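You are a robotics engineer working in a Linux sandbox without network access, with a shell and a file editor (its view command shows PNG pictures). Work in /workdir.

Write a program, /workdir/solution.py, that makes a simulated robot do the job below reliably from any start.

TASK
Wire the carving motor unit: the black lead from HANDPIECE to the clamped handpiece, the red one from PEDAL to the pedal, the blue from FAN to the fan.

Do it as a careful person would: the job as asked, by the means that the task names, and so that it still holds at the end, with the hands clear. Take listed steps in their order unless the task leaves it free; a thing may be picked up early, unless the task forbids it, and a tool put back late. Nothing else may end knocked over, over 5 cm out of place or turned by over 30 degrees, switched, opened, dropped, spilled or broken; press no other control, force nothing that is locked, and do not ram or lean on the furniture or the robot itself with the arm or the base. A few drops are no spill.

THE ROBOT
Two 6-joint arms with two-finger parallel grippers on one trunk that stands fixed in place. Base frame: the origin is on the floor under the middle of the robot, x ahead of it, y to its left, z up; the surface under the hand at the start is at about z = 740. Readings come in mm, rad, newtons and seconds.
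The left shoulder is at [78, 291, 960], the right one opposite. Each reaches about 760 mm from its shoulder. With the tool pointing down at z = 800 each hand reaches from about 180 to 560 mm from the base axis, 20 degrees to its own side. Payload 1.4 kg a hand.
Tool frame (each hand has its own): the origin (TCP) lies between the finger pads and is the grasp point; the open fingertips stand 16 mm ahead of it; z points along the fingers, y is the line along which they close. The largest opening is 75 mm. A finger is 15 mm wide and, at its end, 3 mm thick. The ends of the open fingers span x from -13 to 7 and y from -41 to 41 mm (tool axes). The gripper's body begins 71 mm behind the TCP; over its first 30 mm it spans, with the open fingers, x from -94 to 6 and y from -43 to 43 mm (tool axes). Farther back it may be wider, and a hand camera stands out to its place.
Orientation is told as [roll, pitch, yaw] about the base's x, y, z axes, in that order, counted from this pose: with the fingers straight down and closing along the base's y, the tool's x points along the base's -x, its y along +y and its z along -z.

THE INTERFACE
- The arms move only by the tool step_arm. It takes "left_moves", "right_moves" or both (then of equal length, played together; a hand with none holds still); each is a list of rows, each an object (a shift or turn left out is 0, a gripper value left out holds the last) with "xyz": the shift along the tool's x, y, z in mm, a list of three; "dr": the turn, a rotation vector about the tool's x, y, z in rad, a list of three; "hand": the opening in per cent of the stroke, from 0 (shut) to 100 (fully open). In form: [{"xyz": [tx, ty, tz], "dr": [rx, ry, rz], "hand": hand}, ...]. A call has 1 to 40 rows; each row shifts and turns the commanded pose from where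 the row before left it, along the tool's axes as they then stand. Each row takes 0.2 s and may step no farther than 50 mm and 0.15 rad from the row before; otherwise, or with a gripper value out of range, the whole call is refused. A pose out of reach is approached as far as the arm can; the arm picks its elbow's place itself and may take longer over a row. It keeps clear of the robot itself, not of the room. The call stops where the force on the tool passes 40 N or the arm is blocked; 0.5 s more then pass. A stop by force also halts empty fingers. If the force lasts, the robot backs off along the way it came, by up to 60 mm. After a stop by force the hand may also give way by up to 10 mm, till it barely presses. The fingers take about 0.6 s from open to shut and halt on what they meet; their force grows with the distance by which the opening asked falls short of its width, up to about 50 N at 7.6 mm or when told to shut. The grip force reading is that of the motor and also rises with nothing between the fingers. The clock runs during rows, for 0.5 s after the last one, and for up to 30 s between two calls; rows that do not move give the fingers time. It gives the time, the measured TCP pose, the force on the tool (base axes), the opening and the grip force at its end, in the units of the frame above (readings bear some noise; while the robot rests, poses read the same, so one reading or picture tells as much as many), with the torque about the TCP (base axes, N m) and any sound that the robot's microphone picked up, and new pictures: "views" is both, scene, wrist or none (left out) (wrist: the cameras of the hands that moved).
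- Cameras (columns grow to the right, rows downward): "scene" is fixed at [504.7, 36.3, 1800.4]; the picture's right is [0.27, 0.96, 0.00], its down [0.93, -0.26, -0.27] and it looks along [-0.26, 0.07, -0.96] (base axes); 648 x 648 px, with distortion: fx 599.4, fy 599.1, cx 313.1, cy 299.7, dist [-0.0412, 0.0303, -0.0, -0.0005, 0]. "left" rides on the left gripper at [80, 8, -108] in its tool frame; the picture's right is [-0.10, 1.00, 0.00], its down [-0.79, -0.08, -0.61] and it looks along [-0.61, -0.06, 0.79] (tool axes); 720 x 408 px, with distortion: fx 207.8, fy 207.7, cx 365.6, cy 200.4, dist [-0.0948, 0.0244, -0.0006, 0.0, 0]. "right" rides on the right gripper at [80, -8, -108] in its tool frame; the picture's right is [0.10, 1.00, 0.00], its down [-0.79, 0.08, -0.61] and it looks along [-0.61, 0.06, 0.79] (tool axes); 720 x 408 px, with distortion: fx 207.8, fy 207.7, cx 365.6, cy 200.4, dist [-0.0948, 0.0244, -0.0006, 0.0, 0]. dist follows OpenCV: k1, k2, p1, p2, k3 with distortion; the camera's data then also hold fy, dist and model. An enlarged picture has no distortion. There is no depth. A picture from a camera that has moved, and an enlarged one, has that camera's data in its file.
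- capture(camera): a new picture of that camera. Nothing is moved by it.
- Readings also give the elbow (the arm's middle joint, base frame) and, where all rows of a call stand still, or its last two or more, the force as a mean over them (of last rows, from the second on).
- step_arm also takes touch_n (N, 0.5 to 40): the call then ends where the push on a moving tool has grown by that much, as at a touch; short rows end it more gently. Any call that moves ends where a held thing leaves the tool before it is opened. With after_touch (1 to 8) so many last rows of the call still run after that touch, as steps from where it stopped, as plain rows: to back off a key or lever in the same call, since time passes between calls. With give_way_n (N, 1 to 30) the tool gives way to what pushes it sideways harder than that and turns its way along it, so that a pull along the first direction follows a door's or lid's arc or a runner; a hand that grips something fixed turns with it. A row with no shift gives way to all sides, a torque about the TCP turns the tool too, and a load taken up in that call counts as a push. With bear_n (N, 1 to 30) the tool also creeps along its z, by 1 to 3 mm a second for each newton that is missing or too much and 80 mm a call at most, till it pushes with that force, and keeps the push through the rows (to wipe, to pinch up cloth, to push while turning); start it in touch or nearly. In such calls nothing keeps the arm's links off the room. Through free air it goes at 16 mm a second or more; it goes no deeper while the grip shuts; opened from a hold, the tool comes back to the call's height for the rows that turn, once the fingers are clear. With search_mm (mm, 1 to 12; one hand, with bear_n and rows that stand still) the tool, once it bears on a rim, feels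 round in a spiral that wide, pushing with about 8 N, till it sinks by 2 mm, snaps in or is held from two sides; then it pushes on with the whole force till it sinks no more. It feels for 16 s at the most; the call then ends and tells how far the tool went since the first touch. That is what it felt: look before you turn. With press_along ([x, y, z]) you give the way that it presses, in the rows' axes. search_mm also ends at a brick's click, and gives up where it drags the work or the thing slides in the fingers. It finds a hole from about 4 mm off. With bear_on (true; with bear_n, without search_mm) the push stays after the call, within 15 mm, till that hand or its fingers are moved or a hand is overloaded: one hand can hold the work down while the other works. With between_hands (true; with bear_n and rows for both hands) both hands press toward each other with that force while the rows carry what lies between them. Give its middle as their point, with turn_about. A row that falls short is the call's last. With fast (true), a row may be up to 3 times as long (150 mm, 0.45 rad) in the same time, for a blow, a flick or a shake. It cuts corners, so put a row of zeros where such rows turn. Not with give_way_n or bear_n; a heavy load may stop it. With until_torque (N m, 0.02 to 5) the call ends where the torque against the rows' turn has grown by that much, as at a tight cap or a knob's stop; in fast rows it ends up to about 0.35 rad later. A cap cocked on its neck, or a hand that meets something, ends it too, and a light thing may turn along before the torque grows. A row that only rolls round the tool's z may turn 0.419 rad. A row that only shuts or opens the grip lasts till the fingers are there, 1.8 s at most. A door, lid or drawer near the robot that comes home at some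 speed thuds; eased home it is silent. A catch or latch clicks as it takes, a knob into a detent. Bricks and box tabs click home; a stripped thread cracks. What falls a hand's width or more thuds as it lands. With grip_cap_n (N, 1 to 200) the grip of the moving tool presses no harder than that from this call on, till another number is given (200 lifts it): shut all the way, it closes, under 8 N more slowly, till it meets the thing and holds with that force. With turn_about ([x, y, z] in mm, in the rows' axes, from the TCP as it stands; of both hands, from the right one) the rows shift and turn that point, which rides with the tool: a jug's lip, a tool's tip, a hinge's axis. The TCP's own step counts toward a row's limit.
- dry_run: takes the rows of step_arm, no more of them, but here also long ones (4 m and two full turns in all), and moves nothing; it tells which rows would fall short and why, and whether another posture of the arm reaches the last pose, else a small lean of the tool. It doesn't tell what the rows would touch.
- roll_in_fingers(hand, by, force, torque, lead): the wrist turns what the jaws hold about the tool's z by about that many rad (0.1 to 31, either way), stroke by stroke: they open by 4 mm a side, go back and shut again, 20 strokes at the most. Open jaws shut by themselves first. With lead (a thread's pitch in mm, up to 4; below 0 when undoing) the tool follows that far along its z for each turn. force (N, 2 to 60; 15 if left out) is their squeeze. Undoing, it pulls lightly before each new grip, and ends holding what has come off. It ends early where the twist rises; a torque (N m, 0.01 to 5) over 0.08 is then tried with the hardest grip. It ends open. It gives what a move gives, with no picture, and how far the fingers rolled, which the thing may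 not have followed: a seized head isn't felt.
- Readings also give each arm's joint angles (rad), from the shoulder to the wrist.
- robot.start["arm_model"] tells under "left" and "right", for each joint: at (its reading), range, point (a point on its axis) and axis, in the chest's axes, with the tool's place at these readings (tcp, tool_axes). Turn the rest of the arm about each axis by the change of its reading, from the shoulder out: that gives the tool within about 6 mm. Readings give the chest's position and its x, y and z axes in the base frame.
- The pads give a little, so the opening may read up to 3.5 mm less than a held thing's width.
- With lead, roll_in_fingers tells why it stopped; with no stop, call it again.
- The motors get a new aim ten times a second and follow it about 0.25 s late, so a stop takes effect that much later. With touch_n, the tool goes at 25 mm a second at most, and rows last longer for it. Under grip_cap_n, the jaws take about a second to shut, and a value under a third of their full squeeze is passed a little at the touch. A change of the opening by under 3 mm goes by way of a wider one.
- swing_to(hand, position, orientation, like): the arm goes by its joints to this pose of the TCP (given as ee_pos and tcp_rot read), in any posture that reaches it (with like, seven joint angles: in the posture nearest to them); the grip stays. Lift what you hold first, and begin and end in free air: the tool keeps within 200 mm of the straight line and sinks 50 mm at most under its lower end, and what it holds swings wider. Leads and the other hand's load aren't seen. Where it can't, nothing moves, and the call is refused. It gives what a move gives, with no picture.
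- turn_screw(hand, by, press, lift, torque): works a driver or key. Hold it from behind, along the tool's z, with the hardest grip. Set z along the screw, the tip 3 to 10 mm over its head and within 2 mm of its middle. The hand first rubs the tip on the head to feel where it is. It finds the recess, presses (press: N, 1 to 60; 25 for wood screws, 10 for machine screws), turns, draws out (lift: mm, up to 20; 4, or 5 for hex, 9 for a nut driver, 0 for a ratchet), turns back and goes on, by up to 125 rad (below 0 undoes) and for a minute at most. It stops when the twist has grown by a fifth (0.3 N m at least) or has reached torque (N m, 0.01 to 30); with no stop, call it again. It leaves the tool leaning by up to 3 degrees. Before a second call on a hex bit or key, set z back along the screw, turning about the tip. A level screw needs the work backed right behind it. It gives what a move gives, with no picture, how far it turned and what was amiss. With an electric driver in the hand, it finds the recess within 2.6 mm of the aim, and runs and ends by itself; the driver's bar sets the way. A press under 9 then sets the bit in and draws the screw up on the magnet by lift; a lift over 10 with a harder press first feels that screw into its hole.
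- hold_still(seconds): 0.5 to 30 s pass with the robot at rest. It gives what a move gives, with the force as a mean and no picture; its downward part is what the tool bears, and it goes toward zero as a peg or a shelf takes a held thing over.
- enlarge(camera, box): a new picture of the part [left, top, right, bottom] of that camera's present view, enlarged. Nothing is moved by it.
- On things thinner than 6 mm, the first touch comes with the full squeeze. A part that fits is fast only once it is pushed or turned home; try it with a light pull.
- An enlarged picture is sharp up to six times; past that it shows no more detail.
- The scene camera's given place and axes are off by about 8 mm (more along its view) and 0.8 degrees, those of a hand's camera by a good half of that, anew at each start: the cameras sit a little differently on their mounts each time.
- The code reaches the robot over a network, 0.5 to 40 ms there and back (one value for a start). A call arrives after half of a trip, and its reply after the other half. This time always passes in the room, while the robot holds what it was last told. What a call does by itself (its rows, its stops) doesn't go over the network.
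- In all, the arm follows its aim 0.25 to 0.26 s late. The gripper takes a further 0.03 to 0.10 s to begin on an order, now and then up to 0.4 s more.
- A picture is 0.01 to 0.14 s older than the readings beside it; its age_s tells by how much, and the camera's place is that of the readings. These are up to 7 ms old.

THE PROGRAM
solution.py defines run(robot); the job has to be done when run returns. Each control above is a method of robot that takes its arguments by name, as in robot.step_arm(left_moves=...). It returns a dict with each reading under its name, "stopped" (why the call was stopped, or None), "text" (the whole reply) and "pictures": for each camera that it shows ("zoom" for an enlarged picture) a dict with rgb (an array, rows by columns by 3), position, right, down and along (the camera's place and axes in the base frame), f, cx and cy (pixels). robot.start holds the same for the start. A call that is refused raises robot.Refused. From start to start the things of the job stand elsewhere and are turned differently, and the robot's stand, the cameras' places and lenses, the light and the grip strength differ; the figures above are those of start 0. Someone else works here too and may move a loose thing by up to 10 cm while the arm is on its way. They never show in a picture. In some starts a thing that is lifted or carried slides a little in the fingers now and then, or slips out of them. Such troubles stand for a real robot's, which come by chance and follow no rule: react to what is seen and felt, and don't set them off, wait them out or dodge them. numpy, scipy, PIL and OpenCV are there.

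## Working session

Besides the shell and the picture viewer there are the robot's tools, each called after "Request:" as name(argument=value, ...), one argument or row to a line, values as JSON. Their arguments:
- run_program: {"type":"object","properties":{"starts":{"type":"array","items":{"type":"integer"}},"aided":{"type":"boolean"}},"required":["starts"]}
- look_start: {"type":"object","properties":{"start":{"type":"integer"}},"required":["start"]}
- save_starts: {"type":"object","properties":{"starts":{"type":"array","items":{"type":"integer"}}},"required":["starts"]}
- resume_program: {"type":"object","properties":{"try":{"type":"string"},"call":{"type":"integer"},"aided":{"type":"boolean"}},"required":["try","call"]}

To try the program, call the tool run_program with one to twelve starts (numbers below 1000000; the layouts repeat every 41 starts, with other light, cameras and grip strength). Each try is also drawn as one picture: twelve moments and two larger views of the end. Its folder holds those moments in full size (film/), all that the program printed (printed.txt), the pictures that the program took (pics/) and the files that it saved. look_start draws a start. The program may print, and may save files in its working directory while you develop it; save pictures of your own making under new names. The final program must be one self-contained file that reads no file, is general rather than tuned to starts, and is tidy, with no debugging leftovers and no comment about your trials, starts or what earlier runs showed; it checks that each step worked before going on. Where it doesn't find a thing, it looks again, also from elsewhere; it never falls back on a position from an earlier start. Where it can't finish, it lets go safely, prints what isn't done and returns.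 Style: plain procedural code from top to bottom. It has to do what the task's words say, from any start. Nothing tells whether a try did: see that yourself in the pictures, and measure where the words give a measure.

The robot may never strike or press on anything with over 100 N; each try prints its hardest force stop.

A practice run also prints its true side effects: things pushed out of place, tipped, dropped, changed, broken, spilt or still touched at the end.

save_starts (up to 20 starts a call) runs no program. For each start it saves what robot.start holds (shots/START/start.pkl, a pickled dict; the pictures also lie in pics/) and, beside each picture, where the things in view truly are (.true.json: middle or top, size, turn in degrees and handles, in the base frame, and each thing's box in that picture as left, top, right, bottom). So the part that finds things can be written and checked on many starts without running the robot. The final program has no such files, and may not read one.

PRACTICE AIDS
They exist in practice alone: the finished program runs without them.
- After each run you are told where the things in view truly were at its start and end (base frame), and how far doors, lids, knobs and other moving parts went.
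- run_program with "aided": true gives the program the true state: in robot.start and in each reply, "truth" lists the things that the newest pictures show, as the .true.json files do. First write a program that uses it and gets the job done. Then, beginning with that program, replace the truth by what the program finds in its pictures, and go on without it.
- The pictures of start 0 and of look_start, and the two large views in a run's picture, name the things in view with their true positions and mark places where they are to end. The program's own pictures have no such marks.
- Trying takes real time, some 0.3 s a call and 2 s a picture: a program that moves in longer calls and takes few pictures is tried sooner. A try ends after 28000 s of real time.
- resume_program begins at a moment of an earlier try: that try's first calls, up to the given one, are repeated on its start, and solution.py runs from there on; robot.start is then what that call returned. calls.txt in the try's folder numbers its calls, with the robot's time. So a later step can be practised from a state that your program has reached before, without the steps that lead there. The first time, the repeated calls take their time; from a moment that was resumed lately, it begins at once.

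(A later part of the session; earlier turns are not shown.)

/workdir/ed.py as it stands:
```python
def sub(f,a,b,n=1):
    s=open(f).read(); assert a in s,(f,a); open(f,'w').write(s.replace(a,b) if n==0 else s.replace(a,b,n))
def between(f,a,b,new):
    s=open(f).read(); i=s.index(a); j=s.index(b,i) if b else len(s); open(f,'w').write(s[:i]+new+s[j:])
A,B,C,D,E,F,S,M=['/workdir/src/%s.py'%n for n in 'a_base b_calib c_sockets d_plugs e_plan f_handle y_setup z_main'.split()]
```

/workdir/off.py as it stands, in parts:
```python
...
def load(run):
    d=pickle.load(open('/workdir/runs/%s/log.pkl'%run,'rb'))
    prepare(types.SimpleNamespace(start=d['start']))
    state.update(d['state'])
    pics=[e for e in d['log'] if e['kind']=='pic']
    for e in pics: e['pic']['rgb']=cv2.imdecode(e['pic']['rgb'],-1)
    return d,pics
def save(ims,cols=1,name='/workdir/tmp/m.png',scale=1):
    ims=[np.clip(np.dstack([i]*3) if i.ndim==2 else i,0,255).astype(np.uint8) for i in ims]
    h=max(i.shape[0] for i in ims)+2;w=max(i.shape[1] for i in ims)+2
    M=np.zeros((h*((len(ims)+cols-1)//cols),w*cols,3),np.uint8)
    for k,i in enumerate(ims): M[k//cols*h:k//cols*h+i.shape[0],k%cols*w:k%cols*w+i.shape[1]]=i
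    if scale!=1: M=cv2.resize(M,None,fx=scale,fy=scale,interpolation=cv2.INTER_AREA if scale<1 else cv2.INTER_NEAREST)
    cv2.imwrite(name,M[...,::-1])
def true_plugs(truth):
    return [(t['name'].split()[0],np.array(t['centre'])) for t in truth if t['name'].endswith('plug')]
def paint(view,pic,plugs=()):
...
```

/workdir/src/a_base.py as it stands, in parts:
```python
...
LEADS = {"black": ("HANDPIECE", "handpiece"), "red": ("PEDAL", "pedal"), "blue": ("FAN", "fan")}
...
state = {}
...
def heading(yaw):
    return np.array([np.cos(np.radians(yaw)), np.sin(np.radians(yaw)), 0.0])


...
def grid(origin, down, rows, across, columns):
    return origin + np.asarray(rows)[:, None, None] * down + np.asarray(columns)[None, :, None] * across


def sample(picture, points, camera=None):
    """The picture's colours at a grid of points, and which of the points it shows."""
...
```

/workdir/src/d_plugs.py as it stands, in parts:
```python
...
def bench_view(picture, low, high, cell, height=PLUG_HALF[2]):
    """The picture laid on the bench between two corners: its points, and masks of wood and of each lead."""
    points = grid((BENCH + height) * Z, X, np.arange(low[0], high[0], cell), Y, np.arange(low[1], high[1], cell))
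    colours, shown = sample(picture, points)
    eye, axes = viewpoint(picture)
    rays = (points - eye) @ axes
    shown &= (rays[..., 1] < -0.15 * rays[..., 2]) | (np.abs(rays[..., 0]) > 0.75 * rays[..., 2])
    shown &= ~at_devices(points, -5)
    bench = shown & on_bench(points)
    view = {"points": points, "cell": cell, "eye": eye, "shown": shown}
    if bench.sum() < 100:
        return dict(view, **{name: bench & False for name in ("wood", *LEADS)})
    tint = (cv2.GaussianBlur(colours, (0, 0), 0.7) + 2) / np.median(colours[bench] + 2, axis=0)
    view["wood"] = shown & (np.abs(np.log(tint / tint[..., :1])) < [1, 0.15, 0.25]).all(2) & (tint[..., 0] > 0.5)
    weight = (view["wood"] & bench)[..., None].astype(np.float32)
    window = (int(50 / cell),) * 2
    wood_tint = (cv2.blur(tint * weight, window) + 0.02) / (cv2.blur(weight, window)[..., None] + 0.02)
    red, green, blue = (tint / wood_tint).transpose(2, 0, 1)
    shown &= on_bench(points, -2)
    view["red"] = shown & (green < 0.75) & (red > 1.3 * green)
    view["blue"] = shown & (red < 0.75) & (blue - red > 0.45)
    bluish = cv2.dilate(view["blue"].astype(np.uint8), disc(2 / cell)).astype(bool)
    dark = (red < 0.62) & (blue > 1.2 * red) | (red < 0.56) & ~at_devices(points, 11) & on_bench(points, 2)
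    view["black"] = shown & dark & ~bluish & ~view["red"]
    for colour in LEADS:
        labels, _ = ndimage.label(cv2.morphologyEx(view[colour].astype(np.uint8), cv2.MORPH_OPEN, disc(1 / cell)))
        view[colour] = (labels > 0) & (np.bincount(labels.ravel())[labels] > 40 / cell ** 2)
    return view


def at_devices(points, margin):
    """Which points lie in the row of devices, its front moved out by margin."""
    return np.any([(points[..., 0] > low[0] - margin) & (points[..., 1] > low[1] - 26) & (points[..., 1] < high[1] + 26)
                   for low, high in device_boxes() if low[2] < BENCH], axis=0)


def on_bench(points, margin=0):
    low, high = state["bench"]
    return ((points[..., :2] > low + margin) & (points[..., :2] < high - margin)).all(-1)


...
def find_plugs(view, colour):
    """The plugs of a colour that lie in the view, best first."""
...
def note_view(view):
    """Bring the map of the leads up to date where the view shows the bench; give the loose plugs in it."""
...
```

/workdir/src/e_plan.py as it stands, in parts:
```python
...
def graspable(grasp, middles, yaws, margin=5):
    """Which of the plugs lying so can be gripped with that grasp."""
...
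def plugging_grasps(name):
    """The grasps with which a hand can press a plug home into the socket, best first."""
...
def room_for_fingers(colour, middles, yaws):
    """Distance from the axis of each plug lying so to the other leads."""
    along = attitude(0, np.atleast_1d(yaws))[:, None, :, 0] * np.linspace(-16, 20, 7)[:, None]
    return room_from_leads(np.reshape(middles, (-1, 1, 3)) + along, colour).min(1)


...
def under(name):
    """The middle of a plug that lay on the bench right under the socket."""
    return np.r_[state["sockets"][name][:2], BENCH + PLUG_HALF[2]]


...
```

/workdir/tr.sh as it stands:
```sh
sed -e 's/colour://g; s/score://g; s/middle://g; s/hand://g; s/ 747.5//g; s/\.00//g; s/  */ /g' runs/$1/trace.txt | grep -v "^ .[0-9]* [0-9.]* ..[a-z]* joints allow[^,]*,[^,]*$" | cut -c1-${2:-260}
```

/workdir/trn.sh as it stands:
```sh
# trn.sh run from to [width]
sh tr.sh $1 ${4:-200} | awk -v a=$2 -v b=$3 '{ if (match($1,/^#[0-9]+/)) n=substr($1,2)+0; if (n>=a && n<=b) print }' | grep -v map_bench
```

Request:
run_program(
  starts=[82,93,95,100,124,127,131,135],
  aided=true,
)

```text
start 82: the program ran to its end; ended at 598 s after 354 calls; force stops 0; side effects: mm blue lead a on the floor; mm blue lead b on the floor; picture: runs/032_start82/film.png
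truly, at the start (base frame, mm): red lead middle [308.0, -14.0, 743.0]; red plug middle [330.0, 215.0, 747.0], turned -1.0 degrees; red plug middle [287.0, -243.0, 747.0], turned 16.0 degrees; blue lead middle [368.0, 225.0, 743.0]; blue plug middle [312.0, 448.0, 747.0], turned 104.0 degrees; blue plug middle [425.0, 2.0, 748.0], turned -75.0 degrees; black lead middle [406.0, -18.0, 743.0]; black plug middle [420.0, 211.0, 747.0], turned 97.0 degrees; black plug middle [395.0, -248.0, 747.0], turned 79.0 degrees; carving motor unit middle [521.0, 110.0, 800.0], turned -90.0 degrees; clamped handpiece middle [504.0, -100.0, 772.0], turned -90.0 degrees; dust fan middle [529.0, 370.0, 837.0], turned -90.0 degrees; speed pedal middle [516.0, -240.0, 765.0], turned -90.0 degrees
truly, at the end (base frame, mm): red lead middle [335.0, -108.0, 758.0]; red plug middle [444.0, 32.0, 779.0], turned -90.0 degrees; red plug middle [434.0, -240.0, 763.0], turned -161.0 degrees; blue lead middle [-14.0, 292.0, 7.0]; blue plug middle [167.0, 160.0, 7.0], turned 156.0 degrees; blue plug middle [-230.0, 358.0, 7.0], turned 147.0 degrees; black lead middle [314.0, 5.0, 759.0]; black plug middle [443.0, 110.0, 779.0], turned -90.0 degrees; black plug middle [409.0, -99.0, 784.0], turned 166.0 degrees; gold ball burr middle [325.0, 595.0, 770.0], turned -90.0 degrees; dust fan middle [529.0, 370.0, 837.0], turned -90.0 degrees; blue taper burr middle [325.0, 635.0, 771.0], turned -90.0 degrees; pierced panel middle [360.0, -650.0, 794.0], turned 0.0 degrees; burr block middle [325.0, 635.0, 750.0], turned -90.0 degrees; lantern post middle [243.0, -700.0, 810.0], turned 0.0 degrees; collet spindle middle [325.0, 675.0, 789.0], turned -90.0 degrees
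DROP #247 ['hoist'] [ 438.   245.7 1125.7] 4
Not done: the blue lead is not in the socket FAN.
Not done: the blue lead is not in the socket fan.
t=598 maps 31 presses [1, 1, 1, 1, 0, 0]
real 950 s, cpu 38 s, pics 103

start 93: the program ran to its end; ended at 600 s after 328 calls; force stops 0; side effects: none; picture: runs/032_start93/film.png
truly, at the start (base frame, mm): red lead middle [380.0, -158.0, 744.0]; red plug middle [317.0, 62.0, 748.0], turned -69.0 degrees; red plug middle [415.0, -384.0, 747.0], turned 13.0 degrees; blue lead middle [355.0, 9.0, 743.0]; blue plug middle [332.0, 238.0, 747.0], turned -86.0 degrees; blue plug middle [376.0, -219.0, 747.0], turned 88.0 degrees; black lead middle [325.0, -102.0, 743.0]; black plug middle [293.0, 125.0, 747.0], turned 116.0 degrees; black plug middle [359.0, -330.0, 747.0], turned 88.0 degrees; gold ball burr middle [325.0, 445.0, 770.0], turned -90.0 degrees; dust fan middle [529.0, 220.0, 837.0], turned -90.0 degrees; blue taper burr middle [325.0, 485.0, 771.0], turned -90.0 degrees; clamped handpiece middle [504.0, -250.0, 772.0], turned -90.0 degrees; burr block middle [325.0, 485.0, 750.0], turned -90.0 degrees; collet spindle middle [325.0, 525.0, 789.0], turned -90.0 degrees; ribbed lock ring middle [170.0, 450.0, 755.0], turned -90.0 degrees
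truly, at the end (base frame, mm): red lead middle [335.0, -258.0, 758.0]; red plug middle [443.0, -118.0, 780.0], turned -89.0 degrees; red plug middle [434.0, -390.0, 762.0], turned 176.0 degrees; blue lead middle [332.0, 119.0, 763.0]; blue plug middle [458.0, 185.0, 772.0], turned -19.0 degrees; blue plug middle [444.0, 38.0, 780.0], turned -5.0 degrees; black lead middle [315.0, -142.0, 761.0]; black plug middle [444.0, -40.0, 780.0], turned -90.0 degrees; black plug middle [410.0, -250.0, 785.0], turned -20.0 degrees; gold ball burr middle [325.0, 445.0, 770.0], turned -90.0 degrees; blue taper burr middle [325.0, 485.0, 771.0], turned -90.0 degrees; collet spindle middle [325.0, 525.0, 789.0], turned -90.0 degrees; burr block middle [325.0, 485.0, 750.0], turned -90.0 degrees; speed pedal middle [517.0, -390.0, 765.0], turned -90.0 degrees; dust fan middle [529.0, 220.0, 837.0], turned -90.0 degrees; carving tool leaflet middle [519.0, 630.0, 873.0], turned -90.0 degrees
t=600 maps 8 presses [1, 1, 1, 1, 1, 1]
real 968 s, cpu 27 s, pics 68

start 95: the program ran to its end; ended at 607 s after 337 calls; force stops 0; side effects: none; picture: runs/032_start95/film.png
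truly, at the start (base frame, mm): red lead middle [378.0, -87.0, 745.0]; red plug middle [413.0, 138.0, 748.0], turned -99.0 degrees; red plug middle [354.0, -313.0, 747.0], turned -70.0 degrees; blue lead middle [379.0, 214.0, 743.0]; blue plug middle [382.0, 444.0, 747.0], turned 97.0 degrees; blue plug middle [364.0, -15.0, 747.0], turned 39.0 degrees; black lead middle [388.0, -20.0, 743.0]; black plug middle [406.0, 208.0, 747.0], turned 14.0 degrees; black plug middle [374.0, -248.0, 747.0], turned 6.0 degrees; carving motor unit middle [521.0, 110.0, 800.0], turned -90.0 degrees; clamped handpiece middle [504.0, -100.0, 772.0], turned -90.0 degrees; speed pedal middle [516.0, -240.0, 765.0], turned -90.0 degrees; dust fan middle [529.0, 370.0, 837.0], turned -90.0 degrees
truly, at the end (base frame, mm): red lead middle [336.0, -106.0, 760.0]; red plug middle [443.0, 32.0, 781.0], turned 149.0 degrees; red plug middle [434.0, -240.0, 763.0], turned 163.0 degrees; blue lead middle [332.0, 269.0, 762.0]; blue plug middle [458.0, 335.0, 771.0], turned -18.0 degrees; blue plug middle [443.0, 188.0, 778.0], turned -12.0 degrees; black lead middle [316.0, 7.0, 757.0]; black plug middle [442.0, 110.0, 779.0], turned -7.0 degrees; black plug middle [410.0, -101.0, 785.0], turned 169.0 degrees; gold ball burr middle [325.0, 595.0, 770.0], turned -90.0 degrees; dust fan middle [529.0, 370.0, 837.0], turned -90.0 degrees; blue taper burr middle [325.0, 635.0, 771.0], turned -90.0 degrees; ribbed lock ring middle [170.0, 600.0, 755.0], turned -90.0 degrees; pierced panel middle [360.0, -650.0, 794.0], turned 0.0 degrees; burr block middle [325.0, 635.0, 750.0], turned -90.0 degrees; lantern post middle [243.0, -700.0, 810.0], turned 0.0 degrees
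t=607 maps 8 presses [1, 1, 1, 1, 1, 1]
real 1003 s, cpu 26 s, pics 66

start 100: the program ran to its end; ended at 580 s after 308 calls; force stops 0; side effects: none; picture: runs/032_start100/film.png
truly, at the start (base frame, mm): red lead middle [388.0, -98.0, 743.0]; red plug middle [385.0, 132.0, 747.0], turned -56.0 degrees; red plug middle [393.0, -327.0, 747.0], turned -48.0 degrees; blue lead middle [410.0, 142.0, 743.0]; blue plug middle [393.0, 371.0, 748.0], turned 97.0 degrees; blue plug middle [403.0, -88.0, 747.0], turned 12.0 degrees; black lead middle [456.0, 99.0, 743.0]; black plug middle [403.0, 317.0, 753.0], turned 139.0 degrees; black plug middle [453.0, -130.0, 747.0], turned 28.0 degrees; carving motor unit middle [571.0, 110.0, 800.0], turned -90.0 degrees; clamped handpiece middle [554.0, -100.0, 772.0], turned -90.0 degrees; dust fan middle [579.0, 370.0, 837.0], turned -90.0 degrees; speed pedal middle [566.0, -240.0, 765.0], turned -90.0 degrees
truly, at the end (base frame, mm): red lead middle [386.0, -105.0, 757.0]; red plug middle [494.0, 32.0, 780.0], turned 103.0 degrees; red plug middle [484.0, -240.0, 762.0], turned -175.0 degrees; blue lead middle [382.0, 270.0, 762.0]; blue plug middle [508.0, 335.0, 771.0], turned -10.0 degrees; blue plug middle [493.0, 188.0, 780.0], turned 5.0 degrees; black lead middle [366.0, 7.0, 761.0]; black plug middle [494.0, 110.0, 780.0], turned -90.0 degrees; black plug middle [461.0, -100.0, 785.0], turned -176.0 degrees; gold ball burr middle [375.0, 595.0, 770.0], turned -90.0 degrees; blue taper burr middle [375.0, 635.0, 771.0], turned -90.0 degrees; pierced panel middle [410.0, -650.0, 794.0], turned 0.0 degrees; lantern post middle [247.0, -700.0, 810.0], turned 0.0 degrees;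 lantern post middle [293.0, -700.0, 810.0], turned 0.0 degrees; burr block middle [375.0, 635.0, 750.0], turned -90.0 degrees; collet spindle middle [375.0, 675.0, 789.0], turned -90.0 degrees
t=580 maps 8 presses [1, 1, 1, 1, 1, 1]
real 933 s, cpu 27 s, pics 64

start 124: the program ran to its end; ended at 676 s after 340 calls; force stops 1, the hardest at 40 N; side effects: none; picture: runs/032_start124/film.png
truly, at the start (base frame, mm): red lead middle [409.0, -129.0, 743.0]; red plug middle [429.0, 100.0, 747.0], turned -1.0 degrees; red plug middle [389.0, -358.0, 747.0], turned 16.0 degrees; blue lead middle [359.0, -17.0, 744.0]; blue plug middle [348.0, 211.0, 747.0], turned -39.0 degrees; blue plug middle [361.0, -246.0, 747.0], turned -105.0 degrees; black lead middle [355.0, 42.0, 743.0]; black plug middle [414.0, 263.0, 747.0], turned -90.0 degrees; black plug middle [296.0, -180.0, 747.0], turned -77.0 degrees; clamped handpiece middle [504.0, -250.0, 772.0], turned -90.0 degrees; carving motor unit middle [521.0, -40.0, 800.0], turned -90.0 degrees; speed pedal middle [516.0, -390.0, 765.0], turned -90.0 degrees; dust fan middle [529.0, 220.0, 837.0], turned -90.0 degrees
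truly, at the end (base frame, mm): red lead middle [336.0, -250.0, 761.0]; red plug middle [443.0, -118.0, 779.0], turned 177.0 degrees; red plug middle [434.0, -390.0, 762.0], turned 89.0 degrees; blue lead middle [332.0, 119.0, 762.0]; blue plug middle [458.0, 185.0, 771.0], turned -25.0 degrees; blue plug middle [443.0, 38.0, 779.0], turned -7.0 degrees; black lead middle [316.0, -134.0, 761.0]; black plug middle [443.0, -40.0, 779.0], turned -55.0 degrees; black plug middle [410.0, -250.0, 785.0], turned -90.0 degrees; gold ball burr middle [325.0, 445.0, 770.0], turned -90.0 degrees; blue taper burr middle [325.0, 485.0, 771.0], turned -90.0 degrees; collet spindle middle [325.0, 525.0, 789.0], turned -90.0 degrees; burr block middle [325.0, 485.0, 750.0], turned -90.0 degrees; ribbed lock ring middle [170.0, 450.0, 755.0], turned -90.0 degrees; speed pedal middle [517.0, -390.0, 765.0], turned -90.0 degrees; dust fan middle [529.0, 220.0, 837.0], turned -90.0 degrees
DROP #155 ['hoist'] [ 434.6 -145.3 1123.4] 2
t=676 maps 9 presses [1, 1, 1, 1, 1, 1]
real 1093 s, cpu 27 s, pics 65

start 127: the program ran to its end; ended at 697 s after 354 calls; force stops 0; side effects: none; picture: runs/032_start127/film.png
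truly, at the start (base frame, mm): red lead middle [384.0, -159.0, 743.0]; red plug middle [386.0, 71.0, 747.0], turned 4.0 degrees; red plug middle [382.0, -388.0, 747.0], turned 21.0 degrees; blue lead middle [463.0, 63.0, 743.0]; blue plug middle [455.0, 292.0, 747.0], turned 105.0 degrees; blue plug middle [471.0, -167.0, 747.0], turned 120.0 degrees; black lead middle [343.0, 42.0, 743.0]; black plug middle [334.0, 272.0, 747.0], turned 95.0 degrees; black plug middle [351.0, -188.0, 747.0], turned 39.0 degrees; clamped handpiece middle [554.0, -250.0, 772.0], turned -90.0 degrees; speed pedal middle [566.0, -390.0, 765.0], turned -90.0 degrees; carving motor unit middle [571.0, -40.0, 800.0], turned -90.0 degrees; dust fan middle [579.0, 220.0, 837.0], turned -90.0 degrees
truly, at the end (base frame, mm): red lead middle [385.0, -257.0, 759.0]; red plug middle [494.0, -117.0, 779.0], turned -90.0 degrees; red plug middle [483.0, -390.0, 763.0], turned -174.0 degrees; blue lead middle [383.0, 120.0, 763.0]; blue plug middle [509.0, 185.0, 772.0], turned 3.0 degrees; blue plug middle [494.0, 39.0, 778.0], turned 12.0 degrees; black lead middle [367.0, -147.0, 758.0]; black plug middle [494.0, -39.0, 780.0], turned -33.0 degrees; black plug middle [460.0, -250.0, 785.0], turned 90.0 degrees; gold ball burr middle [375.0, 445.0, 770.0], turned -90.0 degrees; ribbed lock ring middle [220.0, 450.0, 755.0], turned -90.0 degrees; blue taper burr middle [375.0, 485.0, 771.0], turned -90.0 degrees; collet spindle middle [375.0, 525.0, 789.0], turned -90.0 degrees; nose tip middle [250.0, 525.0, 745.0], turned -90.0 degrees; burr block middle [375.0, 485.0, 750.0], turned -90.0 degrees; drive coupling middle [150.0, 530.0, 750.0], turned -90.0 degrees
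DROP #72 ['hoist'] [ 458.5 -128.6 1345.7] 0
t=697 maps 9 presses [1, 1, 1, 1, 1, 1]
real 1067 s, cpu 30 s, pics 69

start 131: the program ran to its end; ended at 673 s after 345 calls; force stops 0; side effects: none; picture: runs/032_start131/film.png
truly, at the start (base frame, mm): red lead middle [387.0, -61.0, 745.0]; red plug middle [411.0, 157.0, 749.0], turned 2.0 degrees; red plug middle [356.0, -282.0, 747.0], turned -168.0 degrees; blue lead middle [393.0, 71.0, 743.0]; blue plug middle [428.0, 294.0, 747.0], turned -102.0 degrees; blue plug middle [384.0, -151.0, 747.0], turned 116.0 degrees; black lead middle [413.0, -44.0, 743.0]; black plug middle [378.0, 181.0, 748.0], turned -77.0 degrees; black plug middle [421.0, -272.0, 747.0], turned 58.0 degrees; gold ball burr middle [325.0, 495.0, 770.0], turned -90.0 degrees; blue taper burr middle [325.0, 535.0, 771.0], turned -90.0 degrees; collet spindle middle [325.0, 575.0, 789.0], turned -90.0 degrees; burr block middle [325.0, 535.0, 750.0], turned -90.0 degrees; ribbed lock ring middle [170.0, 500.0, 755.0], turned -90.0 degrees; clamped handpiece middle [504.0, -200.0, 772.0], turned -90.0 degrees; nose tip middle [200.0, 575.0, 745.0], turned -90.0 degrees
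truly, at the end (base frame, mm): red lead middle [335.0, -200.0, 759.0]; red plug middle [443.0, -68.0, 780.0], turned 163.0 degrees; red plug middle [434.0, -340.0, 762.0], turned -7.0 degrees; blue lead middle [332.0, 170.0, 763.0]; blue plug middle [457.0, 235.0, 771.0], turned -27.0 degrees; blue plug middle [444.0, 88.0, 779.0], turned 16.0 degrees; black lead middle [315.0, -95.0, 761.0]; black plug middle [444.0, 10.0, 779.0], turned -90.0 degrees; black plug middle [410.0, -201.0, 785.0], turned 53.0 degrees; gold ball burr middle [325.0, 495.0, 770.0], turned -90.0 degrees; blue taper burr middle [325.0, 535.0, 771.0], turned -90.0 degrees; collet spindle middle [325.0, 575.0, 789.0], turned -90.0 degrees; burr block middle [325.0, 535.0, 750.0], turned -90.0 degrees; dust fan middle [529.0, 270.0, 837.0], turned -90.0 degrees; speed pedal middle [517.0, -340.0, 765.0], turned -90.0 degrees; clamped handpiece middle [505.0, -200.0, 772.0], turned -90.0 degrees
DROP #152 ['sight_socket'] [ 385.4 -315.3  845.2] 2
t=673 maps 9 presses [1, 1, 1, 1, 1, 1]
real 1119 s, cpu 29 s, pics 68

start 135: the program ran to its end; ended at 1084 s after 530 calls; force stops 0; side effects: none; picture: runs/032_start135/film.png
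truly, at the start (base frame, mm): red lead middle [477.0, -36.0, 743.0]; red plug middle [509.0, 192.0, 747.0], turned 60.0 degrees; red plug middle [440.0, -263.0, 747.0], turned -3.0 degrees; blue lead middle [481.0, 251.0, 743.0]; blue plug middle [531.0, 475.0, 747.0], turned 85.0 degrees; blue plug middle [419.0, 29.0, 748.0], turned -107.0 degrees; black lead middle [437.0, 74.0, 743.0]; black plug middle [418.0, 302.0, 747.0], turned -43.0 degrees; black plug middle [469.0, -153.0, 748.0], turned -76.0 degrees; carving motor unit middle [621.0, 160.0, 800.0], turned -90.0 degrees; dust fan middle [629.0, 420.0, 837.0], turned -90.0 degrees; clamped handpiece middle [605.0, -50.0, 772.0], turned -90.0 degrees; speed pedal middle [617.0, -190.0, 765.0], turned -90.0 degrees
truly, at the end (base frame, mm): red lead middle [437.0, -62.0, 761.0]; red plug middle [544.0, 82.0, 780.0], turned -90.0 degrees; red plug middle [534.0, -190.0, 763.0], turned -110.0 degrees; blue lead middle [432.0, 320.0, 762.0]; blue plug middle [557.0, 386.0, 772.0], turned -4.0 degrees; blue plug middle [543.0, 238.0, 778.0], turned -6.0 degrees; black lead middle [417.0, 60.0, 761.0]; black plug middle [544.0, 160.0, 779.0], turned 91.0 degrees; black plug middle [509.0, -51.0, 785.0], turned 86.0 degrees; lantern post middle [297.0, -650.0, 810.0], turned 0.0 degrees; lantern post middle [343.0, -650.0, 810.0], turned 0.0 degrees; pierced panel middle [460.0, -600.0, 794.0], turned 0.0 degrees; ribbed lock ring middle [270.0, 650.0, 755.0], turned -90.0 degrees; gold ball burr middle [425.0, 645.0, 770.0], turned -90.0 degrees; pierced panel middle [460.0, -630.0, 794.0], turned 0.0 degrees; pierced panel middle [460.0, -660.0, 794.0], turned 0.0 degrees
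DROP #75 ['hoist'] [ 487.   118.7 1003.7] 0
t=1084 maps 20 presses [1, 3, 2, 1, 1, 1]
real 1604 s, cpu 64 s, pics 111
```

```bash
cd /workdir && grep -B7 -A3 "passed its limit" runs/032_start124/trace.txt | cut -c1-170; echo; sh trn.sh 032_start135 70 330 130 | grep -v "set_gap\| pose \|straddle\|^ true \[\|line_up\|path\|landing" | head -90
```

```text
#38 t=56 survey_sockets() -> True
#42 t=65 map_bench() -> {black:({colour:black,score:0.78,middle:[410.6 269.3 747.5],yaw:73.50}, {colour:black,score:0.76,middle:[ 294.6 -179.7  747.5],yaw:-105.00}),red:(
#60 t=92 map_bench() -> {black:({colour:black,score:0.78,middle:[410.5 269.5 747.5],yaw:73.50}, {colour:black,score:0.75,middle:[ 294.5 -181.5  747.5],yaw:-105.00}),red:(
#60 t=92 next_socket() -> HANDPIECE
#63 t=101 look_near(right) -> {colour:black,score:0.91,middle:[410.5 278.5 747.5],yaw:78.00}
      true [414.0, 263.0, 747.0] 90 err [-3.5 15.5  0.5]
   #65 105.2 ['stopped in row 6 (right hand): the force on the tool passed its limit at 40 N (the readings are from after the stop); the commanded pose is now the measure
#69 t=112 straddle() -> [409.  271.8 754.2]
#70 t=113 set_gap(right) -> 14.20
      pose ([402.1 259.5 764.2], att[-44.   0.  68.]) tip z 7.9

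#70 t=114 pick() -> ([-3.8 -0. 18.2], [-0.7 -0. 0.7])
 grasp ['left', 44, 15, 0, 0, 0]
 #75 161.5 ['heard: thud']
#77 t=164 hoist(HANDPIECE) -> None
#77 t=164 sight_socket(left, HANDPIECE) -> None
#83 t=173 next_socket() -> handpiece
#86 t=179 look_near(right) -> {black,0.82,[426.7 -13. ],yaw:-19.50}
#93 t=190 pick() -> ([-4.8 0. 17.6], [-0.8 -0. 0.6])
 grasp ['right', 36, 15, 0, 0, 0]
#98 t=237 hoist(handpiece) -> None
#102 t=241 sight_socket(right, handpiece) -> [528.2 -49.5 785.1]
 true tip [-3.5 3. 0. ] 93 model [-6.9 -0.4 0.7]
 #112 253.9 ['heard: snap']
#115 t=257 press_home(right) -> True
#121 t=265 next_socket() -> HANDPIECE
#121 t=265 plan_shift(HANDPIECE) -> ({left,lean:45,ahead:6.50,roll:0,flip:0,lift:4}, {black,0.53,[433. 157.3],yaw:42})
#124 t=273 look_near(left) -> None
#124 t=273 pick() -> None
 grasp ['left', 45, 6.5, 0, 0, 4.0]
#128 t=280 next_socket() -> HANDPIECE
#128 t=280 plan_shift(HANDPIECE) -> ({right,lean:45,ahead:6.50,roll:0,flip:0,lift:4}, {black,0.53,[433.9 152. ],yaw:46.50})
#131 t=287 look_near(right) -> None
#131 t=287 pick() -> None
 grasp ['right', 45, 6.5, 0, 0, 4.0]
#135 t=292 next_socket() -> HANDPIECE
#135 t=292 plan_shift(HANDPIECE) -> ({left,lean:30,ahead:5,roll:-12,flip:0,lift:2.50}, {black,0.53,[434.2 158.4],yaw:40.50})
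#138 t=300 look_near(left) -> None
#138 t=300 pick() -> None
 grasp ['left', 30, 5.0, -12, 0, 2.5]
#142 t=306 next_socket() -> HANDPIECE
 #147 317.6 ['heard: pop']
#148 t=319 unplug(handpiece) -> ({right,lean:36,ahead:15,roll:0,flip:0,lift:0}, ([-4.3 -0. 17.7], [-0.8 0. 0.6]))
#153 t=367 hoist(handpiece) -> None
#157 t=371 sight_socket(right, handpiece) -> [527.5 -50.5 785. ]
 true tip [-3.5 2. -2. ] 96 model [-5.1 -0.4 0. ]
 #170 390.1 ['heard: snap']
#173 t=394 press_home(right) -> True
#179 t=401 next_socket() -> HANDPIECE
#179 t=401 plan_shift(HANDPIECE) -> ({left,lean:0,ahead:2,roll:-12,flip:0,lift:2.50}, {black,0.60,[447.9 246.7],yaw:87})
#182 t=410 look_near(left) -> None
#182 t=410 pick() -> None
 grasp ['left', 0, 2.0, -12, 0, 2.5]
#186 t=417 next_socket() -> HANDPIECE
#186 t=417 plan_shift(HANDPIECE) -> ({left,lean:15,ahead:8.50,roll:0,flip:180,lift:4}, {black,0.57,[446.9 276.2],yaw:88.50})
#189 t=427 look_near(left) -> {black,0.74,[499.5 98. ],yaw:46.50}
#189 t=427 pick() -> None
 grasp ['left', 15, 8.5, 0, 180, 4.0]
#193 t=434 next_socket() -> HANDPIECE
#193 t=434 plan_shift(HANDPIECE) -> ({right,lean:30,ahead:-4,roll:-12,flip:0,lift:2.50}, {black,0.58,[420.4 28.8],yaw:58.50})
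#196 t=442 look_near(right) -> {black,0.57,[504.5 101. ],yaw:60}
#198 t=445 look_near(right) -> None
#198 t=445 pick() -> None
 grasp ['right', 30, -4.0, -12, 0, 2.5]
#202 t=450 next_socket() -> HANDPIECE
#202 t=450 plan_shift(HANDPIECE) -> ({left,lean:15,ahead:3.50,roll:-12,flip:0,lift:2.50}, {black,0.58,[451.6 247.2],yaw:85.50})
#205 t=460 look_near(left) -> None
#205 t=460 pick() -> None
 grasp ['left', 15, 3.5, -12, 0, 2.5]
#209 t=467 next_socket() -> HANDPIECE
 #214 478.2 ['heard: pop']
#215 t=480 unplug(handpiece) -> ({right,lean:36,ahead:15,roll:0,flip:0,lift:0}, ([-5.4 -0. 16.4], [-0.8 0. 0.6]))
#220 t=527 hoist(handpiece) -> None
#224 t=531 sight_socket(right, handpiece) -> [527.1 -50.6 785.2]
 true tip [-4.5 0. -2. ] 96 model [-5.8 -1.4 0.3]
 #236 547.2 ['heard: snap']
#239 t=551 press_home(right) -> True
#245 t=558 next_socket() -> HANDPIECE
#245 t=558 plan_shift(HANDPIECE) -> ({right,lean:30,ahead:5,roll:0,flip:0,lift:4}, {black,0.65,[457.1 42.7],yaw:60})
#248 t=567 look_near(right) -> {black,0.72,[478.1 62.7],yaw:91.50}
#252 t=575 pick() -> ([ 7.8 -0. 11.2], [-0.9 -0. 0.5])
 grasp ['right', 30, 5.0, 0, 0, 4.0]
#257 t=582 look_near(right) -> {black,0.72,[459.1 51.7],yaw:75}
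#261 t=588 next_socket() -> HANDPIECE
#261 t=588 plan_shift(HANDPIECE) -> ({left,lean:15,ahead:3.50,roll:0,flip:0,lift:4}, {black,0.73,[408.4 27.7],yaw:58.50})
#264 t=597 look_near(left) -> {black,0.76,[455.1 49.2],yaw:75}
#268 t=605 pick() -> ([ 0.2 0. 15.3], [-1. -0. 0.3])
 grasp ['left', 15, 3.5, 0, 0, 4.0]
#273 t=613 look_near(left) -> {black,0.80,[411.4 33.2],yaw:69}
#277 t=620 next_socket() -> HANDPIECE
#277 t=620 plan_shift(HANDPIECE) -> ({left,lean:15,ahead:3.50,roll:0,flip:0,lift:4}, {black,0.79,[397.6 1. ],yaw:37.50})
#280 t=628 look_near(left) -> {black,0.74,[408.1 29.7],yaw:70.50}
#284 t=636 pick() -> ([ 1.4 -0. 12.3], [-1. -0. 0.3])
 grasp ['left', 15, 3.5, 0, 0, 4.0]
#289 t=644 look_near(left) -> {black,0.77,[401.6 6.5],yaw:36}
#291 t=646 look_near(left) -> {black,0.78,[400.6 5. ],yaw:36}
#298 t=658 pick() -> ([-3.4 0. 18.4], [-0.7 -0. 0.7])
 grasp ['left', 44, 15, 0, 0, 0]
#302 t=664 sight_socket(left, HANDPIECE) -> [558.8 162.9 780.4]
 true tip [-6.5 1. 0. ] 92 model [-7.1 1.5 0.1]
 #312 676.4 ['heard: snap']
```

```bash
cd /workdir && python maps.py 3 0.55 032.135:2-16
```

```text
(no output)
```

View /workdir/tmp/m.png

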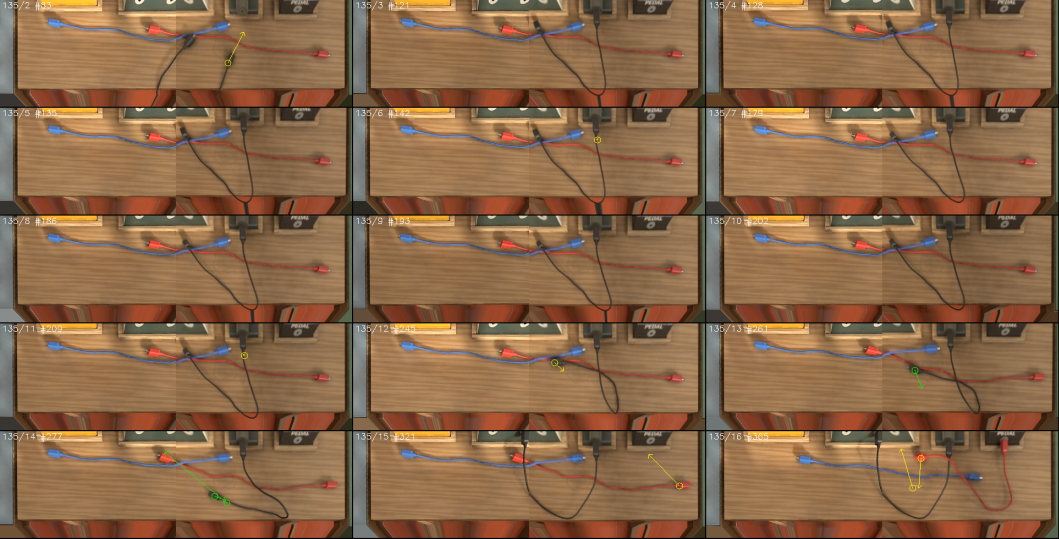

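```bash
cd /workdir && cat > t37.py <<'P'
exec(open('off.py').read())
ims=[]
for spec in sys.argv[1:]:
  run,ns=spec.split(':'); d,pics=load(run.replace('.','_start'))
  for e in pics:
    if e['by']=='look_near' and str(e['n']) in ns.split(','):
        state.update(errors=e['errors'],sockets=e['sockets'],plugged=e['plugged'])
        m=e['points'].mean(0); v=bench_view(e['pic'],m-90,m+90,0.5)
        P=[p for c in LEADS for p in find_plugs(v,c)]
        print(e['n'],[(p['colour'],round(float(p['score']),2),p['middle'][:2],p['yaw']) for p in P],[(t['centre'],t['tilt']) for t in e['truth'] if t['name']=='black plug' and np.linalg.norm(t['centre']-m)<60])
        s=np.s_[70:-70,70:-70]
        ims.append(np.vstack([sample(e['pic'],v['points'])[0][::-1,::-1][s]*1.5,paint(v,e['pic'],P)[s]]))
save(ims,6)
P
python t37.py 032.135:124,131,138,182,189,198
```

```text
124 [] [([512.0, 110.0, 751.0], 75)]
131 [] [([512.0, 110.0, 751.0], 75)]
138 [] [([512.0, 110.0, 751.0], 75)]
182 [] [([504.0, 100.0, 754.0], 63)]
189 [('black', 0.74, array([499.5,  98. ]), np.float64(46.5))] [([504.0, 100.0, 754.0], 63)]
198 [] [([504.0, 100.0, 754.0], 63)]
```

View /workdir/tmp/m.png

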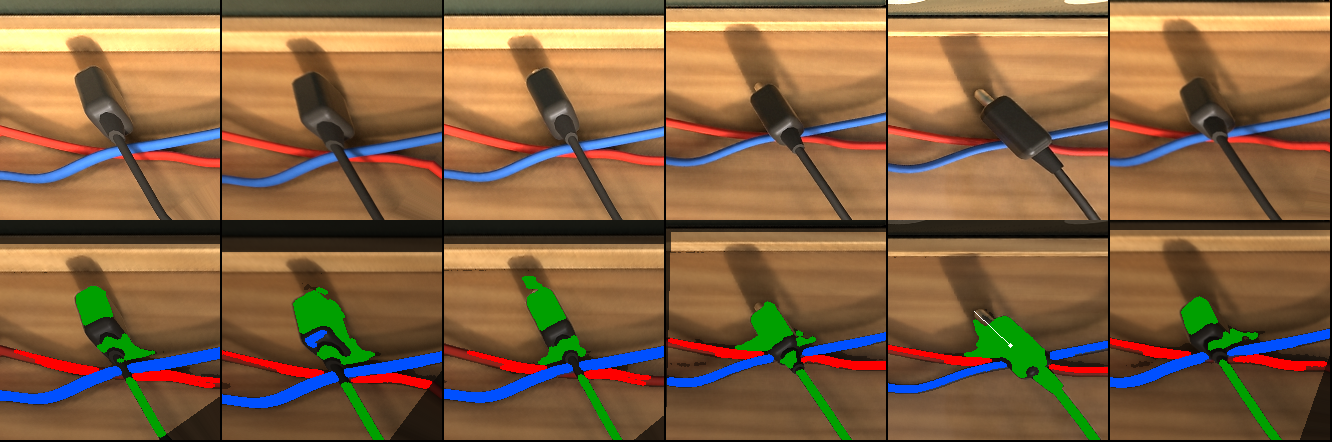

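```bash
cd /workdir && cat > t38.py <<'P'
exec(open('off.py').read())
out={('black',0):[],('blue',0):[],('black',1):[],('blue',1):[]}
for r in sorted(glob.glob('runs/03[012]_start*')+glob.glob('runs/025_start*')):
    d,pics=load(r[5:])
    for e in pics:
        if e['by'] not in('look_near','map_bench') or e['n']<58: continue
        state.update(errors=e['errors'],sockets=e['sockets'],plugged=e['plugged'])
        near=e['by']=='look_near'
        if not near and e['plugged']: continue
        if near: m=e['points'].mean(0); v=bench_view(e['pic'],m-90,m+90,1)
        else: v=bench_view(e['pic'],*state['bench'],1)
        c=sample(e['pic'],v['points'])[0]; b=v['shown']&on_bench(v['points'])
        if b.sum()<100: continue
        tint=(cv2.GaussianBlur(c,(0,0),0.7)+2)/np.median(c[b]+2,axis=0)
        for col in('black','blue'):
            for p in find_plugs(v,col)[:1]:
                o=v['points']-p['middle']; k=(np.abs(o@heading(p['yaw']))<16)&(np.abs(o@heading(p['yaw']+90))<6)&v['shown']
                if k.sum()>200: out[col,int(near)].append(tint[k])
pickle.dump(out,open('tmp/tints.pkl','wb'))
ims=[]
for k,v in out.items():
    t=np.vstack(v); H=np.histogram2d(t[:,2],t[:,0],(np.arange(0,4,.01),np.arange(0,1.2,.005)))[0]
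    im=np.dstack([np.log1p(H)/np.log1p(H.max())*255]*3)
    im[::50,:,0]=160; im[:,::50,0]=160
    ims.append(im[::-1]); print(k,len(v))
save(ims,4)
P
time python t38.py
```

```text
('black', 0) 77
('blue', 0) 78
('black', 1) 178
('blue', 1) 272
real	1m35.694s
user	1m34.657s
sys	0m0.874s
```

View /workdir/tmp/m.png

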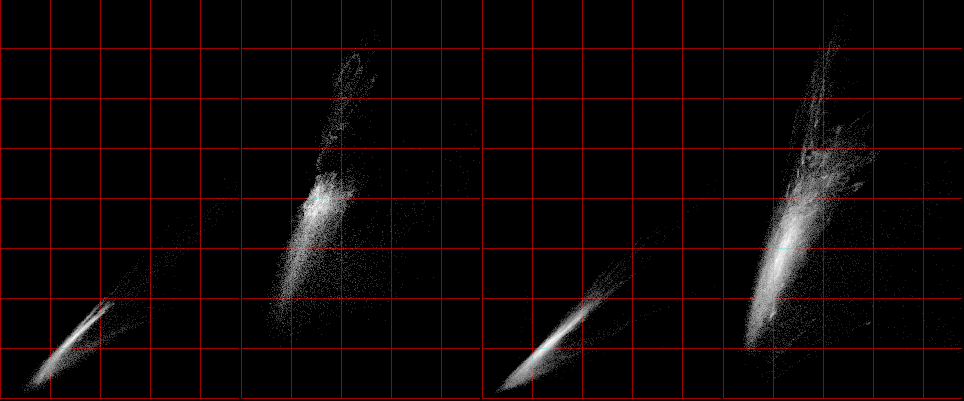

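```bash
cd /workdir && cat > t39.py <<'P'
exec(open('off.py').read())
src=open('src/d_plugs.py').read()
b0='(red < 0.75) & (blue - red > 0.45)'; d0='(red < 0.62) & (blue > 1.2 * red) | (red < 0.56)'
V={'old':(b0,d0),
 'A':(b0+' & (blue > 2.1 * red)','(red < 0.62) & (blue > 1.2 * red) | (red < 0.8) & (blue > 1.6 * red) | (red < 0.56)'),
 'B':(b0+' & (blue > 2.1 * red)','(red < 0.62) & (blue > 1.2 * red) | (red < 0.8) & (blue > 1.6 * red) | (red < 0.45)'),
 'C':(b0+' & (blue > 2.1 * red)','(red < 0.62) & (blue > 1.12 * red) | (red < 0.8) & (blue > 1.6 * red) | (red < 0.38)')}
data=[]
for r in sorted(glob.glob('runs/03[012]_start*')+glob.glob('runs/025_start*')):
    d,pics=load(r[5:])
    for e in pics:
        if e['by'] not in('look_near','map_bench') or e['n']<58: continue
        near=e['by']=='look_near'
        if not near and len(e['plugged'])>1: continue
        state.update(errors=e['errors'],sockets=e['sockets'],plugged=e['plugged'])
        m=e['points'].mean(0)
        T=[(c,p) for c,p in true_plugs(e['truth'] or []) if c!='red' and 740<p[2]<758 and (np.linalg.norm(p-m)<30 if near else abs(p[1]-m[1])<230)]
        if not T: continue
        for k in sys.argv[1:]:
            exec(src.replace(b0,V[k][0]).replace(d0,V[k][1]))
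            v=bench_view(e['pic'],m-90,m+90,.5) if near else bench_view(e['pic'],state['bench'][0]-40,state['bench'][1]+40,1)
            for col in {c for c,p in T}:
                P=find_plugs(v,col)
                for c,p in T:
                    if c==col:
                        q=[x for x in P if np.linalg.norm(x['middle']-p)<25]
                        data.append((k,near,col,r[5:],e['n'],q[0]['score'] if q else 0,*((q[0]['middle']-p)[:2] if q else (np.nan,np.nan)),q[0]['yaw'] if q else np.nan))
pickle.dump(data,open('tmp/ev_%s.pkl'%sys.argv[1],'wb'))
P
(OMP_NUM_THREADS=1 python t39.py old A & OMP_NUM_THREADS=1 python t39.py B C; wait); cat > t40.py <<'P'
import pickle,numpy as np
D=pickle.load(open('tmp/ev_old.pkl','rb'))+pickle.load(open('tmp/ev_B.pkl','rb'))
for near in (True,False):
  for col in('black','blue'):
    o=np.array([x[5:] for x in D if x[:3]==('old',near,col)])
    for k in('old','A','B','C'):
        a=np.array([x[5:] for x in D if x[:3]==(k,near,col)])
        dy=np.abs((a[:,3]-o[:,3]+180)%360-180)
        print(near,col,k,len(a),'missed',(a[:,0]==0).sum(),'pct',np.percentile(a[:,0],[3,10,25,50]).round(2),'err',np.nanmean(a[:,1:3],0).round(2),np.nanstd(a[:,1:3],0).round(2),'dyaw',np.nanpercentile(dy,[50,90,99]).round(1),(dy>90).sum())
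P
python t40.py
```

```text
True black old 171 missed 6 pct [0.06 0.7  0.77 0.82] err [-0.81  0.89] [5.89 5.22] dyaw [0. 0. 0.] 0
True black A 171 missed 0 pct [0.71 0.78 0.85 0.9 ] err [-0.76  1.08] [5.84 5.39] dyaw [0.  1.5 2. ] 0
True black B 171 missed 0 pct [0.72 0.8  0.86 0.88] err [-0.75  1.16] [5.89 5.35] dyaw [0.  1.5 3. ] 0
True black C 171 missed 0 pct [0.72 0.81 0.86 0.88] err [-0.71  1.32] [5.92 5.48] dyaw [0.  1.5 4.5] 0
True blue old 186 missed 0 pct [0.87 0.89 0.91 0.92] err [-0.65  3.4 ] [5.9  3.31] dyaw [0. 0. 0.] 0
True blue A 186 missed 0 pct [0.85 0.87 0.89 0.9 ] err [-0.76  3.33] [5.86 3.22] dyaw [0.  1.5 1.5] 0
True blue B 186 missed 0 pct [0.85 0.87 0.89 0.9 ] err [-0.76  3.33] [5.85 3.21] dyaw [0.  1.5 1.5] 0
True blue C 186 missed 0 pct [0.85 0.87 0.89 0.9 ] err [-0.76  3.33] [5.85 3.21] dyaw [0.  1.5 1.5] 0
False black old 162 missed 11 pct [0.   0.62 0.72 0.81] err [-1.49  0.14] [5.61 3.08] dyaw [0. 0. 0.] 0
False black A 162 missed 5 pct [0.55 0.73 0.78 0.83] err [-1.44  0.18] [5.53 3.04] dyaw [ 0.   1.5 10.5] 0
False black B 162 missed 5 pct [0.51 0.7  0.73 0.77] err [-1.44  0.22] [5.51 2.72] dyaw [ 1.5  4.5 17.2] 0
False black C 162 missed 5 pct [0.5  0.68 0.73 0.76] err [-1.26  0.19] [5.43 2.58] dyaw [ 1.5  4.5 18. ] 0
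False blue old 200 missed 0 pct [0.76 0.8  0.82 0.85] err [-1.27  0.79] [5.35 3.  ] dyaw [0. 0. 0.] 0
False blue A 200 missed 0 pct [0.75 0.78 0.8  0.83] err [-1.42  0.64] [5.44 2.7 ] dyaw [0.  1.5 3. ] 0
False blue B 200 missed 0 pct [0.75 0.78 0.8  0.83] err [-1.43  0.64] [5.44 2.7 ] dyaw [0.  1.5 3. ] 0
False blue C 200 missed 0 pct [0.75 0.78 0.8  0.83] err [-1.42  0.65] [5.43 2.7 ] dyaw [0.  1.5 3. ] 0
```

```bash
cd /workdir && python - <<'P'
exec(open('ed.py').read())
sub(D,'(red < 0.75) & (blue - red > 0.45)','(red < 0.75) & (blue - red > 0.45) & (blue > 2.1 * red)')
sub(D,'''    dark = (red < 0.62) & (blue > 1.2 * red) | (red < 0.56) & ~at_devices(points, 11) & on_bench(points, 2)
    view["black"] = shown & dark & ~bluish''','''    grey = (red < 0.62) & (blue > 1.2 * red) | (red < 0.8) & (blue > 1.6 * red)
    dark = (red < 0.56) & ~at_devices(points, 11) & on_bench(points, 2)
    view["black"] = shown & (grey | dark) & ~bluish''')
import pickle
print([x[3:5] for x in pickle.load(open('tmp/ev_old.pkl','rb')) if x[0]=='A' and x[5]<0.62])
P
cat > t41.py <<'P'
exec(open('off.py').read())
n=0
for r in sorted(sum([glob.glob('runs/%s_start*'%a) for a in sys.argv[1:]],[])):
    d,pics=load(r[5:])
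    for e in pics:
        if e['by']!='map_bench' or e['n']<58 or len(e['plugged'])>1: continue
        state.update(errors=e['errors'],sockets=e['sockets'],plugged=e['plugged']); n+=1
        v=bench_view(e['pic'],state['bench'][0]-40,state['bench'][1]+40,1)
        for p in note_view(v):
            if not any(c==p['colour'] and np.linalg.norm(q-p['middle'])<35 for c,q in true_plugs(e['truth'])): print(r[5:],e['n'],p['colour'],round(float(p['score']),2),p['middle'],v['eye'])
print(n)
P
(OMP_NUM_THREADS=1 python t41.py 025 030 & OMP_NUM_THREADS=1 python t41.py 031 032; wait) | tail -30
```

```text
[('032_start135', 177), ('032_start135', 186), ('032_start135', 193), ('032_start135', 198), ('032_start135', 200), ('032_start135', 209)]
97
103
```

```bash
cd /workdir && grep -h "landing_spot" runs/032_start135/trace.txt; python chk.py 032 | cut -c1-20,60-300 | tail -1; python - <<'P'
exec(open('off.py').read())
d,pics=load('032_start135')
for e in pics:
    if e['by']=='map_bench' and 138<e['n']<143:
        state.update(errors=e['errors'],sockets=e['sockets'],plugged={})
        note_view(bench_view(e['pic'],state['bench'][0]-40,state['bench'][1]+40,1))
name='HANDPIECE'; aside=-Y
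spots=grid(under(name),X,[-45,-60,-70,-85,-100,-115,-130,-145],aside,[-30,-5,20,45,70]).reshape(-1,3); yaws=np.full(len(spots),25)
print(room_for_fingers('black',spots,yaws).reshape(8,5).round()); print(np.any([graspable(g,spots,yaws,12) for g in plugging_grasps(name)],axis=0).reshape(8,5)*1)
P
```

```text
#70 t=114 landing_spot(handpiece) -> [427.7 -29.8 747.5]
#93 t=190 landing_spot(HANDPIECE) -> [489.9 118.  747.5]
#148 t=319 landing_spot(HANDPIECE) -> [490.5 118.  747.5]
#215 t=480 landing_spot(HANDPIECE) -> [459.9  92.9 747.5]
#331 t=709 landing_spot(PEDAL) -> [460.2  38.7 747.5]
#456 t=937 landing_spot(FAN) -> [487.8 286.4 747.5]
95 13 maps 8 shift 3 d102/e114 e114 e114 h[8 3] P[  5 -34] F[-17   0]
[[ 1.  3.  2.  4.  1.]
 [ 0.  1.  0.  1.  0.]
 [ 1.  1.  1.  0.  1.]
 [ 1.  0.  1.  1.  1.]
 [ 4.  1.  0.  4. 11.]
 [18. 15. 13. 18. 25.]
 [33. 30. 28. 33. 40.]
 [47. 45. 43. 47. 55.]]
[[1 1 1 1 1]
 [1 1 1 1 1]
 [1 1 1 1 1]
 [1 1 1 1 1]
 [1 1 1 1 1]
 [1 1 1 1 1]
 [1 1 1 1 1]
 [1 1 1 1 1]]
```

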